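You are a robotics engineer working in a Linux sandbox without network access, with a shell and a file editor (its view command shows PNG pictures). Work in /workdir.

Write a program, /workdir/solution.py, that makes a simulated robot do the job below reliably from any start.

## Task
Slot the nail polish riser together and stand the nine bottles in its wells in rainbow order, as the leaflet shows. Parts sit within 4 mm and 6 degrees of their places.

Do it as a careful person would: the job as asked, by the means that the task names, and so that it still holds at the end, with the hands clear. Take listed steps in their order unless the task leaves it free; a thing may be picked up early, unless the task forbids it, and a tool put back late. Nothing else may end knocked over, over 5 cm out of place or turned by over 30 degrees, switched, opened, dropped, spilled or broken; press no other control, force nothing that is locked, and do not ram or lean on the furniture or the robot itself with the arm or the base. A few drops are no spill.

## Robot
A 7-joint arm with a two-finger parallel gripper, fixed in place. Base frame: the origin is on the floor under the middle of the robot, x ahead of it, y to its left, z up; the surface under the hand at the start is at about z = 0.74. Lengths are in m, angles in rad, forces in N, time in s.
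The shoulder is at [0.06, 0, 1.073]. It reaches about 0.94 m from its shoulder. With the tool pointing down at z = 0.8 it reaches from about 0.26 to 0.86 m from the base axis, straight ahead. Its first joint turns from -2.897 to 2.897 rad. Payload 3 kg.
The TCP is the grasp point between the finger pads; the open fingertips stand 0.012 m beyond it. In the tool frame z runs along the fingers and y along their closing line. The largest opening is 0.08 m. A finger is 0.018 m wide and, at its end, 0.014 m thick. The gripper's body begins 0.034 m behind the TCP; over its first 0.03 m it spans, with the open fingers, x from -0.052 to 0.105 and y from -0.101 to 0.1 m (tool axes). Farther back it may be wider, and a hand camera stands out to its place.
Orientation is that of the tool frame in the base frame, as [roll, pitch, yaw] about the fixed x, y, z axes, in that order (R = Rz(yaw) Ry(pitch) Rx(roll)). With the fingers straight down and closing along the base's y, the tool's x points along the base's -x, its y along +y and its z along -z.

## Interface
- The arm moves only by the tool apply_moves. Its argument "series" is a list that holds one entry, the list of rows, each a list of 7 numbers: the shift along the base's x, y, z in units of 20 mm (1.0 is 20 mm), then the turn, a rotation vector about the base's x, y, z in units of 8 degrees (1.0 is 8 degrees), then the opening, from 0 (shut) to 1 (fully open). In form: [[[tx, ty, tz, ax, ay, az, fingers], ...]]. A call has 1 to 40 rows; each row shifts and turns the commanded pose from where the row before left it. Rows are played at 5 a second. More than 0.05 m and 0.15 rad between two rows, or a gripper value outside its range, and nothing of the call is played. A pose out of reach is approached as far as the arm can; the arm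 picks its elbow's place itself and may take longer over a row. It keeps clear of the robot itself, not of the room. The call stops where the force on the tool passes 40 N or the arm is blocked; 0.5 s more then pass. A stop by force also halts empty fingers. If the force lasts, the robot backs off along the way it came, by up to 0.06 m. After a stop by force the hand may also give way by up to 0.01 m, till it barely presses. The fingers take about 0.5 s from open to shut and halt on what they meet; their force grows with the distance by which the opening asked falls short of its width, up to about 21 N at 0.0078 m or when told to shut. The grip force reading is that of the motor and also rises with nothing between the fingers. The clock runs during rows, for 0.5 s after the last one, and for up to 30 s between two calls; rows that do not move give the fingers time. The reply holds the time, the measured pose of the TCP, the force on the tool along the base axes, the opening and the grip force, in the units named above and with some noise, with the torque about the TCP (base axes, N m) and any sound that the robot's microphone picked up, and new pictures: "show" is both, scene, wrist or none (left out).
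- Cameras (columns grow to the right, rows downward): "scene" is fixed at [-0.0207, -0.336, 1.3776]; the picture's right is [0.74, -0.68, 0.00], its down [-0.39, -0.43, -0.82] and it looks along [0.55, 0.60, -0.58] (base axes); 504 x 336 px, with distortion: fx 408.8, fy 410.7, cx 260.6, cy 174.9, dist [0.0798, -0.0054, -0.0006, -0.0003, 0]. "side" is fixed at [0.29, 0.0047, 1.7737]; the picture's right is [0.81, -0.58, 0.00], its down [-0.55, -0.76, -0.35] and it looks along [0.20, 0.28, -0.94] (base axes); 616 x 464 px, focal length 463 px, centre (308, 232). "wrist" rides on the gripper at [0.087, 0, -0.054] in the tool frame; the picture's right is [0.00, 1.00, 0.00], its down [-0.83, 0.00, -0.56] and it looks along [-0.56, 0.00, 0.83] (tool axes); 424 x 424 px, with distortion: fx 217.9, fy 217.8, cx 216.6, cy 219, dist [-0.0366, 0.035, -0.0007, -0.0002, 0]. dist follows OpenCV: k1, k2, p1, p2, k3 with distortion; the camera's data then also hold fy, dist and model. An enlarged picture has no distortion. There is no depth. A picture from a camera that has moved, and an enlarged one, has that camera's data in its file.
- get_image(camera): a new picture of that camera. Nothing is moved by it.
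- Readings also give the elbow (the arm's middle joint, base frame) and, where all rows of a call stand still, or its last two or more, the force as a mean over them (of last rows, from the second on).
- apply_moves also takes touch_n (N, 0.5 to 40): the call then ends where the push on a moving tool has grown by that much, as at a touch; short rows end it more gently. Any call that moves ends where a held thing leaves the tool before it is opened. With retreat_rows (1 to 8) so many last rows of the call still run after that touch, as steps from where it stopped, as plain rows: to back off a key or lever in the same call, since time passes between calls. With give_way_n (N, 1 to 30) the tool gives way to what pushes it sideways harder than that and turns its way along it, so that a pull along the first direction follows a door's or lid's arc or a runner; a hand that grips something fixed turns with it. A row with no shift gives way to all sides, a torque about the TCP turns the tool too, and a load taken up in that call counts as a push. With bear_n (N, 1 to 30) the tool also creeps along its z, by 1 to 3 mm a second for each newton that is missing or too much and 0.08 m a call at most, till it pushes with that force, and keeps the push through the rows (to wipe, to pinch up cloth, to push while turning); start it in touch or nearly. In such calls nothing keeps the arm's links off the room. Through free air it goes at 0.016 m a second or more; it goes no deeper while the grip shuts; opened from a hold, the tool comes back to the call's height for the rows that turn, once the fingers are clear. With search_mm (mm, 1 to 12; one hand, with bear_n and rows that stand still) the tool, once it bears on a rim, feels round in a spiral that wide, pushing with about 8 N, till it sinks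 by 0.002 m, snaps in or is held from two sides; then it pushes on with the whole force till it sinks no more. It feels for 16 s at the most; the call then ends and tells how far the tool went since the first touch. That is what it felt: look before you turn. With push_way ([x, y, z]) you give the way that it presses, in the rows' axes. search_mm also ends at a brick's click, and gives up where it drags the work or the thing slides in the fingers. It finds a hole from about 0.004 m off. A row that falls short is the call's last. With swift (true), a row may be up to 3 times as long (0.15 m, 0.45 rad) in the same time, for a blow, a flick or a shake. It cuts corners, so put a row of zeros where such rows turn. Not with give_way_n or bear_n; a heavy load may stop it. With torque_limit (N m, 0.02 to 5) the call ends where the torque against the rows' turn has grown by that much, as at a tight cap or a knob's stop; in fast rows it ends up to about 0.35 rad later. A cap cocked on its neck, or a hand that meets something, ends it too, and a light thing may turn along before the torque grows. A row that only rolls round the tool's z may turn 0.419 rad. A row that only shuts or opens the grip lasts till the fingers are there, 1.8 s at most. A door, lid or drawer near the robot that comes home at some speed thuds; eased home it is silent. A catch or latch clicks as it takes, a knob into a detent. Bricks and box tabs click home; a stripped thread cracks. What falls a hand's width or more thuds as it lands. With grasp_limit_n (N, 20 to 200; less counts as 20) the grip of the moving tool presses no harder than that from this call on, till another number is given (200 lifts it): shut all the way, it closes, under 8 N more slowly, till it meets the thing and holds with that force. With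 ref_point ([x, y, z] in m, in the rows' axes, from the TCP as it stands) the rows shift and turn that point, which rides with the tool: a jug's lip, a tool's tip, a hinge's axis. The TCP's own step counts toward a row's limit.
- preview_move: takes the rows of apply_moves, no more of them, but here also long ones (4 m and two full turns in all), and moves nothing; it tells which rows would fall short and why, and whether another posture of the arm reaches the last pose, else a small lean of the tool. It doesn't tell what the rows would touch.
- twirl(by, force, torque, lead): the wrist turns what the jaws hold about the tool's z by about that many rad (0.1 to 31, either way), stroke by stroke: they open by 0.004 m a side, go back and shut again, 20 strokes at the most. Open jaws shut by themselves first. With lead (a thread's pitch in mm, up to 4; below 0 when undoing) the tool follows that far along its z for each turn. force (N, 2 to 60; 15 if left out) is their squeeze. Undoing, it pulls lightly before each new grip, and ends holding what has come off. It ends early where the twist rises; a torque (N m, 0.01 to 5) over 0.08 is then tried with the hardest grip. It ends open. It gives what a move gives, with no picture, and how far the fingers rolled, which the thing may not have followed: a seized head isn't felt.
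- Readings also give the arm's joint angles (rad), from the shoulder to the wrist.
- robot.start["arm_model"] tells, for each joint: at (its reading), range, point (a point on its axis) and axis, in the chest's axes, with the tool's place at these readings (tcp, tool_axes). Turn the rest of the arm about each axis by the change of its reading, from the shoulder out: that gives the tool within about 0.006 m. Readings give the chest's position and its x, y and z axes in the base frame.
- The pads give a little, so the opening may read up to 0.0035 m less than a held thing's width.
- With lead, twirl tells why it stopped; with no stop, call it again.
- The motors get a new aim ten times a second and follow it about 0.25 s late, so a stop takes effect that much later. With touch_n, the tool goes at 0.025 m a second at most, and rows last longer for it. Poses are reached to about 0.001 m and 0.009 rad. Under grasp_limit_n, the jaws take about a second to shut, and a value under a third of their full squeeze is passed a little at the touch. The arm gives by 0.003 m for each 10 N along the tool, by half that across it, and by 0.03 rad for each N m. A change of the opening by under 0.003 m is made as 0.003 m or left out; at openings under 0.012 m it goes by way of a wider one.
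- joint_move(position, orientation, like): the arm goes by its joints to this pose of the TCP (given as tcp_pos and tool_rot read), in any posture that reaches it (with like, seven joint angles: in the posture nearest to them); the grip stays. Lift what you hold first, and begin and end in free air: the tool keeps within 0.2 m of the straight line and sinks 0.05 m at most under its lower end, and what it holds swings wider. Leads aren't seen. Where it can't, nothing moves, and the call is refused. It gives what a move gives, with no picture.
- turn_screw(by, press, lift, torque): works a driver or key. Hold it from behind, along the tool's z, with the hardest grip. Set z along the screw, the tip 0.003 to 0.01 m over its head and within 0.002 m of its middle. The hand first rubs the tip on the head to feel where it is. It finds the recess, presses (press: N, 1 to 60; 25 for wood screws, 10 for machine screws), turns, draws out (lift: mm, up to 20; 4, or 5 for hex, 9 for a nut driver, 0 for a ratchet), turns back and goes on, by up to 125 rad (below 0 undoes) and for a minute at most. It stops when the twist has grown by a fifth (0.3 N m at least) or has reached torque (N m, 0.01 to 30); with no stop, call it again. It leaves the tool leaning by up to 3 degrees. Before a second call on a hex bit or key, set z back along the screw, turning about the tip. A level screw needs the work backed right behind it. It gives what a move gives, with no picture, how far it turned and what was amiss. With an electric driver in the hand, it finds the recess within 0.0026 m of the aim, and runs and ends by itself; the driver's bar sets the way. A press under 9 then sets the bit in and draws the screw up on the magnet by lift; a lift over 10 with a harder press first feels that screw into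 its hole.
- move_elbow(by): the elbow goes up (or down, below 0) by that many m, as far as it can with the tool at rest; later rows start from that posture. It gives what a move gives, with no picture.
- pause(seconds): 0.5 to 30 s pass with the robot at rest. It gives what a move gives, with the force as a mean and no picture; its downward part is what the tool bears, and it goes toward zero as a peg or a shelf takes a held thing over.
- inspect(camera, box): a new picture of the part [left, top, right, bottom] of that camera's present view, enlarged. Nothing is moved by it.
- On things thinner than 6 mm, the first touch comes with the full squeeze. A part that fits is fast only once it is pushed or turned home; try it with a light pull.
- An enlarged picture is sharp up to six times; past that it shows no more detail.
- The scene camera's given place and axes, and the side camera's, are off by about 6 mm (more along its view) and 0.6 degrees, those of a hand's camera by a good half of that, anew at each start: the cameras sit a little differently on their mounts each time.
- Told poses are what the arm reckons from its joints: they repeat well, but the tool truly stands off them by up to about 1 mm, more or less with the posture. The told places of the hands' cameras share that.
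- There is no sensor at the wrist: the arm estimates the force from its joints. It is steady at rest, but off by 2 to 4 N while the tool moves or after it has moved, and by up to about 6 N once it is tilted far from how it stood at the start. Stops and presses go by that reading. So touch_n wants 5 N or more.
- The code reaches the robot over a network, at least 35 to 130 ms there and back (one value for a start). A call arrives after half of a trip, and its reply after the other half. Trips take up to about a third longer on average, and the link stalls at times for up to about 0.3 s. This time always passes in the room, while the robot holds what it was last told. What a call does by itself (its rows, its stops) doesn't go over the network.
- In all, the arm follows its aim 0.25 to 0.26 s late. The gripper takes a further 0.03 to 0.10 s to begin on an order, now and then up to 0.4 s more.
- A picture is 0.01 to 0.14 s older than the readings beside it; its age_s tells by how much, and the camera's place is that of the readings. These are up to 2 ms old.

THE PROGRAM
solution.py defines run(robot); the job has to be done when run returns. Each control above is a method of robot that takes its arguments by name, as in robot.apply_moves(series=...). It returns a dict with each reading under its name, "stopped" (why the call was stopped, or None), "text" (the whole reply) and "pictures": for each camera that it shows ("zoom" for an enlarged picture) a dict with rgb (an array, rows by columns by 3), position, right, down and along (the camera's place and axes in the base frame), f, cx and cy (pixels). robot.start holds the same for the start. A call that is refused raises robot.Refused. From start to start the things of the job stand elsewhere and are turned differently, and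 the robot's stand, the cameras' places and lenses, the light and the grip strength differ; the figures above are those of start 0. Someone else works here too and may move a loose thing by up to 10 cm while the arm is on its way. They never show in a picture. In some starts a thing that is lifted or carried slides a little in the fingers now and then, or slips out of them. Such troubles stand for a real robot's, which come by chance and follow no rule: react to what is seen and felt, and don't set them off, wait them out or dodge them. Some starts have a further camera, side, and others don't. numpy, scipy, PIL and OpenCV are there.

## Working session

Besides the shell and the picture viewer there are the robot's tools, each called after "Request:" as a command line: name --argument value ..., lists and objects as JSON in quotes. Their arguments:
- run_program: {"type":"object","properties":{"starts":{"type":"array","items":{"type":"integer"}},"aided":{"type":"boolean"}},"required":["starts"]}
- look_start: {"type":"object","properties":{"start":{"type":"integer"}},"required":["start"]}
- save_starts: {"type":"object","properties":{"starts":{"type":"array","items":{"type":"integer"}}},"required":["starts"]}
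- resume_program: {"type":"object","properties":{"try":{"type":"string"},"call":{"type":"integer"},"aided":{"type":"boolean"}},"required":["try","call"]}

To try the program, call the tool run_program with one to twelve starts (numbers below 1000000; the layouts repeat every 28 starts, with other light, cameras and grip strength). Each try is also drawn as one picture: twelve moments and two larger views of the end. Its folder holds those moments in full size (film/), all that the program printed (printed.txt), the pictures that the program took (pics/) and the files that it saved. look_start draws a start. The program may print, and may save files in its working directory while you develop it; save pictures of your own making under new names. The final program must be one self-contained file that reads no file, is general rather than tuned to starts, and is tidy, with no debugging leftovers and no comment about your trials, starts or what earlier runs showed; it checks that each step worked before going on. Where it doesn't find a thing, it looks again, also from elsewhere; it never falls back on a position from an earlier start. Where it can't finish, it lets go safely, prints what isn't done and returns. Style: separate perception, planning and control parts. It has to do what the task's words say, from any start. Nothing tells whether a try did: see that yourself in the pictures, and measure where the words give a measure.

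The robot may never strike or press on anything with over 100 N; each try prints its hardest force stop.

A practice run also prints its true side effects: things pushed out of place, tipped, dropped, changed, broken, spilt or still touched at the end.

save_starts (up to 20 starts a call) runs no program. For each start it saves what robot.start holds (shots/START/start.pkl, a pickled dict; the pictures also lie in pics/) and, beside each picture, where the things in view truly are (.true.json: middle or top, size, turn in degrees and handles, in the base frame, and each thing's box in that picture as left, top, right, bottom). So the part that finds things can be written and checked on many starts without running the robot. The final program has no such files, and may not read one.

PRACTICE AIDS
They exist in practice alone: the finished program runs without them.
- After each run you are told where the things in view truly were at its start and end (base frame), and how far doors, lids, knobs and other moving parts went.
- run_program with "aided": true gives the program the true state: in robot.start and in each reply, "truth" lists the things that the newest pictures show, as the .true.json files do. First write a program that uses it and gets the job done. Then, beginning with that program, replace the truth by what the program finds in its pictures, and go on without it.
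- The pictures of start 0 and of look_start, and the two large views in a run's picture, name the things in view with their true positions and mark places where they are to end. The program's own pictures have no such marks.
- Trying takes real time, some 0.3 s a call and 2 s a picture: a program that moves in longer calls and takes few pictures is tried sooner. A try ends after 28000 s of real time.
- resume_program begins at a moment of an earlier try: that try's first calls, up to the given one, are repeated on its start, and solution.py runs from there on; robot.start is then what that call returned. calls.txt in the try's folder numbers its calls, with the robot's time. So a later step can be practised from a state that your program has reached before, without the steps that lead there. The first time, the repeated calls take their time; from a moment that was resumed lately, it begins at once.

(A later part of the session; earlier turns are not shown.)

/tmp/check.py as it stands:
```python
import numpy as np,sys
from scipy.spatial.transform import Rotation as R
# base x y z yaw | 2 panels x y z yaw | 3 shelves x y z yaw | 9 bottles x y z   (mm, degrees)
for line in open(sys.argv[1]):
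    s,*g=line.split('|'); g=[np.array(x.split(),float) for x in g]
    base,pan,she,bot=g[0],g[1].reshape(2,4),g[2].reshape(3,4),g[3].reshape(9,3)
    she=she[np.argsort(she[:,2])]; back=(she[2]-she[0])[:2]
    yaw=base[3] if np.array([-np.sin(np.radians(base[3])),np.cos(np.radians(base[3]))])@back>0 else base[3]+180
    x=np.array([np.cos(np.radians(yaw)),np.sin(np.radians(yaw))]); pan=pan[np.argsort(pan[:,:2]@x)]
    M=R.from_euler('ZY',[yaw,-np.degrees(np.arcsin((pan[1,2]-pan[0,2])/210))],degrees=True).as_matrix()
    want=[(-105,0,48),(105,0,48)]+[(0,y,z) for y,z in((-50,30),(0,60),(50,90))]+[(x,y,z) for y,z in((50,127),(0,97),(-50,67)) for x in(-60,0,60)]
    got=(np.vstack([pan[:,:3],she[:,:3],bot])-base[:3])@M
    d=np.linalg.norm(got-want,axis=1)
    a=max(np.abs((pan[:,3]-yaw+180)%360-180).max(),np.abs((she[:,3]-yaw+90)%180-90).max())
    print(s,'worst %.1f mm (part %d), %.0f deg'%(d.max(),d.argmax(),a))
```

View /tmp/mont.png

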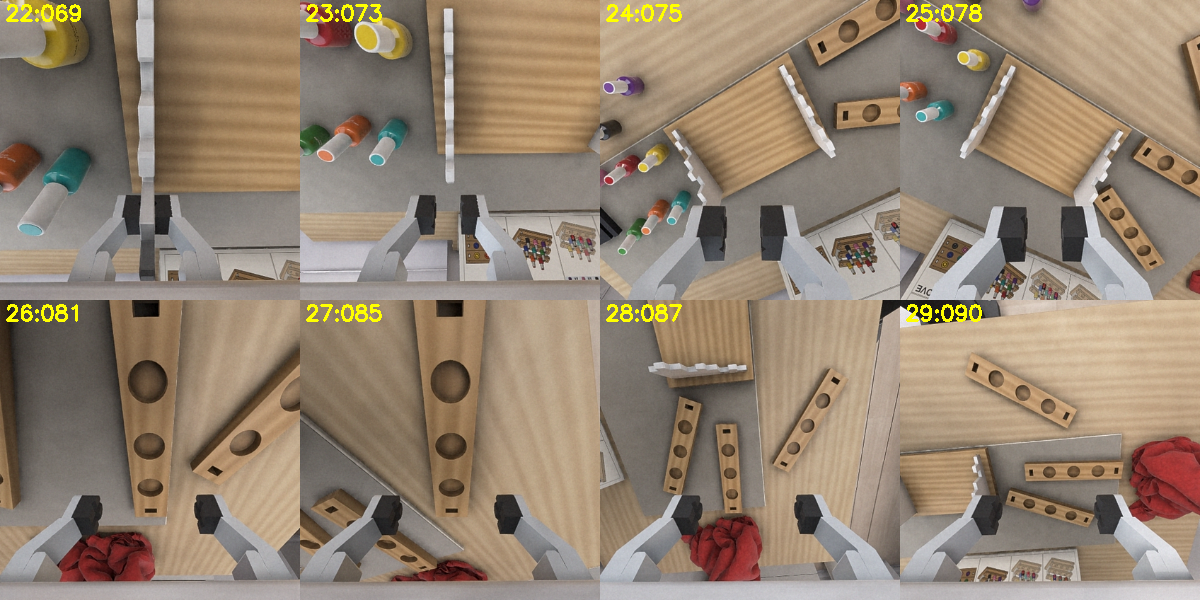

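Request:
run_program --starts '[240,241,242,243]'

```text
start 240: the program ran to its end; ended at 461 s after 276 calls; force stops 0; side effects: none; picture: runs/050_start240/film.png
truly, at the start (base frame, m): riser base middle [0.541, 0.255, 0.756], turned -6.0 degrees; stepped side panel middle [0.567, -0.121, 0.803], turned -90.0 degrees; stepped side panel middle [0.567, -0.169, 0.803], turned -90.0 degrees; riser shelf middle [0.442, 0.59, 0.753], turned 117.0 degrees; riser shelf middle [0.588, 0.52, 0.756], turned -90.0 degrees; riser shelf middle [0.665, 0.52, 0.756], turned -90.0 degrees; polish bottle middle [0.399, 0.092, 0.779], turned 160.0 degrees; polish bottle middle [0.502, 0.053, 0.787], turned -1.0 degrees; polish bottle middle [0.619, 0.016, 0.787], turned 113.0 degrees; polish bottle middle [0.535, -0.068, 0.787], turned 161.0 degrees; polish bottle middle [0.629, 0.068, 0.787], turned -90.0 degrees; polish bottle middle [0.361, 0.028, 0.779], turned 79.0 degrees; polish bottle middle [0.431, 0.03, 0.779], turned -10.0 degrees; polish bottle middle [0.619, -0.072, 0.787], turned 101.0 degrees; polish bottle middle [0.567, 0.07, 0.787], turned 44.0 degrees; panel holder middle [0.577, -0.145, 0.756], turned -90.0 degrees
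truly, at the end (base frame, m): riser base middle [0.541, 0.255, 0.756], turned -6.0 degrees; stepped side panel middle [0.646, 0.243, 0.804], turned -6.0 degrees; stepped side panel middle [0.437, 0.266, 0.804], turned -6.0 degrees; riser shelf middle [0.541, 0.255, 0.816], turned -6.0 degrees; riser shelf middle [0.537, 0.205, 0.786], turned -6.0 degrees; riser shelf middle [0.547, 0.304, 0.846], turned 174.0 degrees; polish bottle middle [0.488, 0.309, 0.883], turned 140.0 degrees; polish bottle middle [0.548, 0.304, 0.883], turned -14.0 degrees; polish bottle middle [0.607, 0.297, 0.883], turned 45.0 degrees; polish bottle middle [0.483, 0.261, 0.853], turned -153.0 degrees; polish bottle middle [0.542, 0.255, 0.853], turned -42.0 degrees; polish bottle middle [0.6, 0.247, 0.853], turned 10.0 degrees; polish bottle middle [0.476, 0.21, 0.823], turned -126.0 degrees; polish bottle middle [0.537, 0.205, 0.823], turned 176.0 degrees; polish bottle middle [0.596, 0.199, 0.823], turned 105.0 degrees; beige felt board middle [0.66, 0.24, 0.744], turned -90.0 degrees
The riser is built and the nine bottles stand in rainbow order.

start 241: the program ran to its end; ended at 495 s after 274 calls; force stops 0; side effects: none; picture: runs/050_start241/film.png
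truly, at the start (base frame, m): riser base middle [0.584, -0.376, 0.756], turned 133.0 degrees; stepped side panel middle [0.245, -0.557, 0.803], turned -135.0 degrees; stepped side panel middle [0.211, -0.591, 0.803], turned -135.0 degrees; riser shelf middle [0.562, -0.008, 0.748], turned -151.0 degrees; riser shelf middle [0.713, -0.119, 0.756], turned -135.0 degrees; riser shelf middle [0.815, -0.172, 0.756], turned 31.0 degrees; polish bottle middle [0.294, -0.501, 0.787], turned -154.0 degrees; polish bottle middle [0.41, -0.469, 0.787], turned -125.0 degrees; polish bottle middle [0.307, -0.407, 0.787], turned -13.0 degrees; polish bottle middle [0.21, -0.284, 0.779], turned -142.0 degrees; polish bottle middle [0.301, -0.281, 0.779], turned -134.0 degrees; polish bottle middle [0.234, -0.348, 0.779], turned 64.0 degrees; polish bottle middle [0.394, -0.324, 0.787], turned 124.0 degrees; polish bottle middle [0.207, -0.404, 0.755], turned -135.0 degrees; polish bottle middle [0.378, -0.511, 0.787], turned -135.0 degrees; panel holder middle [0.235, -0.581, 0.756], turned -135.0 degrees
truly, at the end (base frame, m): riser base middle [0.584, -0.376, 0.756], turned 133.0 degrees; stepped side panel middle [0.512, -0.3, 0.804], turned -47.0 degrees; stepped side panel middle [0.656, -0.453, 0.804], turned -47.0 degrees; riser shelf middle [0.622, -0.343, 0.846], turned 133.0 degrees; riser shelf middle [0.548, -0.411, 0.786], turned 133.0 degrees; riser shelf middle [0.585, -0.377, 0.816], turned -47.0 degrees; polish bottle middle [0.582, -0.299, 0.883], turned -142.0 degrees; polish bottle middle [0.622, -0.343, 0.883], turned -123.0 degrees; polish bottle middle [0.663, -0.386, 0.883], turned -7.0 degrees; polish bottle middle [0.544, -0.332, 0.853], turned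 104.0 degrees; polish bottle middle [0.585, -0.377, 0.853], turned 148.0 degrees; polish bottle middle [0.627, -0.421, 0.853], turned 28.0 degrees; polish bottle middle [0.507, -0.366, 0.823], turned 162.0 degrees; polish bottle middle [0.549, -0.411, 0.823], turned -155.0 degrees; polish bottle middle [0.59, -0.454, 0.823], turned -38.0 degrees; beige felt board middle [0.566, -0.368, 0.744], turned -135.0 degrees
The riser is built and the nine bottles stand in rainbow order.

start 242: the program ran to its end; ended at 468 s after 268 calls; force stops 0; side effects: none; picture: runs/050_start242/film.png
truly, at the start (base frame, m): riser base middle [0.585, -0.108, 0.756], turned 98.0 degrees; stepped side panel middle [0.351, -0.451, 0.803], turned -135.0 degrees; stepped side panel middle [0.317, -0.485, 0.803], turned -135.0 degrees; riser shelf middle [0.76, 0.137, 0.754], turned 1.0 degrees; riser shelf middle [0.873, 0.013, 0.756], turned -142.0 degrees; riser shelf middle [0.933, -0.045, 0.756], turned -138.0 degrees; polish bottle middle [0.371, -0.2, 0.779], turned 124.0 degrees; polish bottle middle [0.441, -0.449, 0.787], turned -135.0 degrees; polish bottle middle [0.4, -0.408, 0.787], turned 152.0 degrees; polish bottle middle [0.403, -0.241, 0.779], turned -138.0 degrees; polish bottle middle [0.506, -0.337, 0.787], turned -149.0 degrees; polish bottle middle [0.308, -0.244, 0.779], turned 66.0 degrees; polish bottle middle [0.472, -0.305, 0.787], turned 48.0 degrees; polish bottle middle [0.393, -0.332, 0.787], turned -89.0 degrees; polish bottle middle [0.458, -0.371, 0.787], turned 58.0 degrees; beige felt board middle [0.672, -0.262, 0.744], turned -135.0 degrees
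truly, at the end (base frame, m): riser base middle [0.585, -0.108, 0.756], turned 98.0 degrees; stepped side panel middle [0.6, -0.212, 0.804], turned -82.0 degrees; stepped side panel middle [0.571, -0.004, 0.804], turned -82.0 degrees; riser shelf middle [0.536, -0.116, 0.786], turned 98.0 degrees; riser shelf middle [0.586, -0.109, 0.816], turned -82.0 degrees; riser shelf middle [0.635, -0.102, 0.846], turned -82.0 degrees; polish bottle middle [0.627, -0.043, 0.883], turned 70.0 degrees; polish bottle middle [0.634, -0.102, 0.883], turned -171.0 degrees; polish bottle middle [0.642, -0.162, 0.883], turned 114.0 degrees; polish bottle middle [0.577, -0.05, 0.853], turned -160.0 degrees; polish bottle middle [0.585, -0.11, 0.853], turned -138.0 degrees; polish bottle middle [0.593, -0.169, 0.853], turned -23.0 degrees; polish bottle middle [0.529, -0.057, 0.823], turned 29.0 degrees; polish bottle middle [0.536, -0.115, 0.823], turned -42.0 degrees; polish bottle middle [0.544, -0.176, 0.823], turned 105.0 degrees; beige felt board middle [0.672, -0.262, 0.744], turned -135.0 degrees
The riser is built and the nine bottles stand in rainbow order.

start 243: the program ran to its end; ended at 534 s after 285 calls; force stops 0; side effects: none; picture: runs/050_start243/film.png
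truly, at the start (base frame, m): riser base middle [0.554, 0.305, 0.756], turned 24.0 degrees; stepped side panel middle [0.617, -0.071, 0.803], turned -90.0 degrees; stepped side panel middle [0.617, -0.119, 0.803], turned -90.0 degrees; riser shelf middle [0.502, 0.575, 0.753], turned -71.0 degrees; riser shelf middle [0.638, 0.57, 0.756], turned -90.0 degrees; riser shelf middle [0.715, 0.57, 0.756], turned -90.0 degrees; polish bottle middle [0.623, 0.07, 0.787], turned 174.0 degrees; polish bottle middle [0.46, 0.092, 0.779], turned -70.0 degrees; polish bottle middle [0.555, 0.118, 0.787], turned -90.0 degrees; polish bottle middle [0.549, -0.019, 0.787], turned -42.0 degrees; polish bottle middle [0.546, 0.04, 0.787], turned -10.0 degrees; polish bottle middle [0.673, 0.002, 0.787], turned -71.0 degrees; polish bottle middle [0.623, 0.141, 0.787], turned -65.0 degrees; polish bottle middle [0.385, 0.096, 0.779], turned 51.0 degrees; polish bottle middle [0.679, 0.056, 0.787], turned -90.0 degrees; panel holder middle [0.627, -0.095, 0.756], turned -90.0 degrees
truly, at the end (base frame, m): riser base middle [0.554, 0.305, 0.756], turned 24.0 degrees; stepped side panel middle [0.649, 0.349, 0.804], turned 25.0 degrees; stepped side panel middle [0.459, 0.261, 0.804], turned 24.0 degrees; riser shelf middle [0.575, 0.26, 0.786], turned 25.0 degrees; riser shelf middle [0.554, 0.306, 0.816], turned -155.0 degrees; riser shelf middle [0.533, 0.35, 0.846], turned -155.0 degrees; polish bottle middle [0.478, 0.326, 0.883], turned 178.0 degrees; polish bottle middle [0.534, 0.351, 0.883], turned -42.0 degrees; polish bottle middle [0.588, 0.375, 0.883], turned -77.0 degrees; polish bottle middle [0.5, 0.281, 0.853], turned 31.0 degrees; polish bottle middle [0.554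, 0.307, 0.853], turned 100.0 degrees; polish bottle middle [0.608, 0.332, 0.853], turned -2.0 degrees; polish bottle middle [0.519, 0.235, 0.823], turned -9.0 degrees; polish bottle middle [0.574, 0.26, 0.823], turned -13.0 degrees; polish bottle middle [0.629, 0.285, 0.823], turned -10.0 degrees; beige felt board middle [0.71, 0.29, 0.744], turned -90.0 degrees
Setback: shelf 1 lies a little differently
Setback: stopped in row 3: the held thing left the tool; the commanded pose is now the measured one
The riser is built and the nine bottles stand in rainbow order.
```

```bash
cd /workdir; cmp solution.py /tmp/final_048.py && echo same; grep -nEi "open\(|pickle|truth|imread|imwrite|debug|TODO|earlier run|start [0-9]|_FAULTS" solution.py; grep -n "print(" solution.py; grep -n "^import\|^from" solution.py
```

```text
same
2166:                print("Setback:", setback)
2189:        print("The riser is built and the nine bottles stand in rainbow order.")
2193:        print("Stopped: %s. Not in place: %s." % (reason, ", ".join(undone)))
7:import itertools
8:from contextlib import suppress
9:from dataclasses import dataclass, field
10:from functools import lru_cache
12:import cv2
13:import numpy as np
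14:from scipy.ndimage import gaussian_filter1d
15:from scipy.optimize import least_squares, linear_sum_assignment
16:from scipy.spatial.transform import Rotation
```

```bash
cd /workdir; cat > /tmp/end050.txt <<'EOF'
240|541 255 756 -6|646 243 804 -6 437 266 804 -6|541 255 816 -6 537 205 786 -6 547 304 846 174|488 309 883 548 304 883 607 297 883 483 261 853 542 255 853 600 247 853 476 210 823 537 205 823 596 199 823
241|584 -376 756 133|512 -300 804 -47 656 -453 804 -47|622 -343 846 133 548 -411 786 133 585 -377 816 -47|582 -299 883 622 -343 883 663 -386 883 544 -332 853 585 -377 853 627 -421 853 507 -366 823 549 -411 823 590 -454 823
242|585 -108 756 98|600 -212 804 -82 571 -4 804 -82|536 -116 786 98 586 -109 816 -82 635 -102 846 -82|627 -43 883 634 -102 883 642 -162 883 577 -50 853 585 -110 853 593 -169 853 529 -57 823 536 -115 823 544 -176 823
243|554 305 756 24|649 349 804 25 459 261 804 24|575 260 786 25 554 306 816 -155 533 350 846 -155|478 326 883 534 351 883 588 375 883 500 281 853 554 307 853 608 332 853 519 235 823 574 260 823 629 285 823
EOF
python /tmp/check.py /tmp/end050.txt; grep -c "left the tool" runs/04[89]_*/printed.txt runs/050_*/printed.txt | awk -F: '$2>0{n++; s+=$2} END{print s" slips in "n" tries"}'; cat runs/04[89]_*/printed.txt runs/050_*/printed.txt | grep Setback | grep -v "left the tool" | cut -c1-90
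```

```text
240 worst 2.5 mm (part 5), 0 deg
241 worst 2.5 mm (part 5), 0 deg
242 worst 2.4 mm (part 11), 0 deg
243 worst 2.7 mm (part 10), 1 deg
14 slips in 10 tries
Setback: stopped in row 10: the force on the tool changed by as much as was asked; the com
Setback: shelf 1 is no longer where it was
Setback: shelf 2 is no longer where it was
Setback: stopped in row 10: the force on the tool passed its limit at 40 N (the readings a
Setback: shelf 3 is no longer where it was
Setback: shelf 3 is no longer where it was
Setback: teal lies a little differently
Setback: shelf 1 lies a little differently
```

```bash
cd /workdir; cmp solution.py /tmp/final_048.py && echo identical; wc -l solution.py; python3 -c "import ast;ast.parse(open('solution.py').read());print('parses')"; grep -nE "open\(|np\.load|pickle|imread|imwrite|truth" solution.py | head
```

```text
identical
2193 solution.py
parses
```

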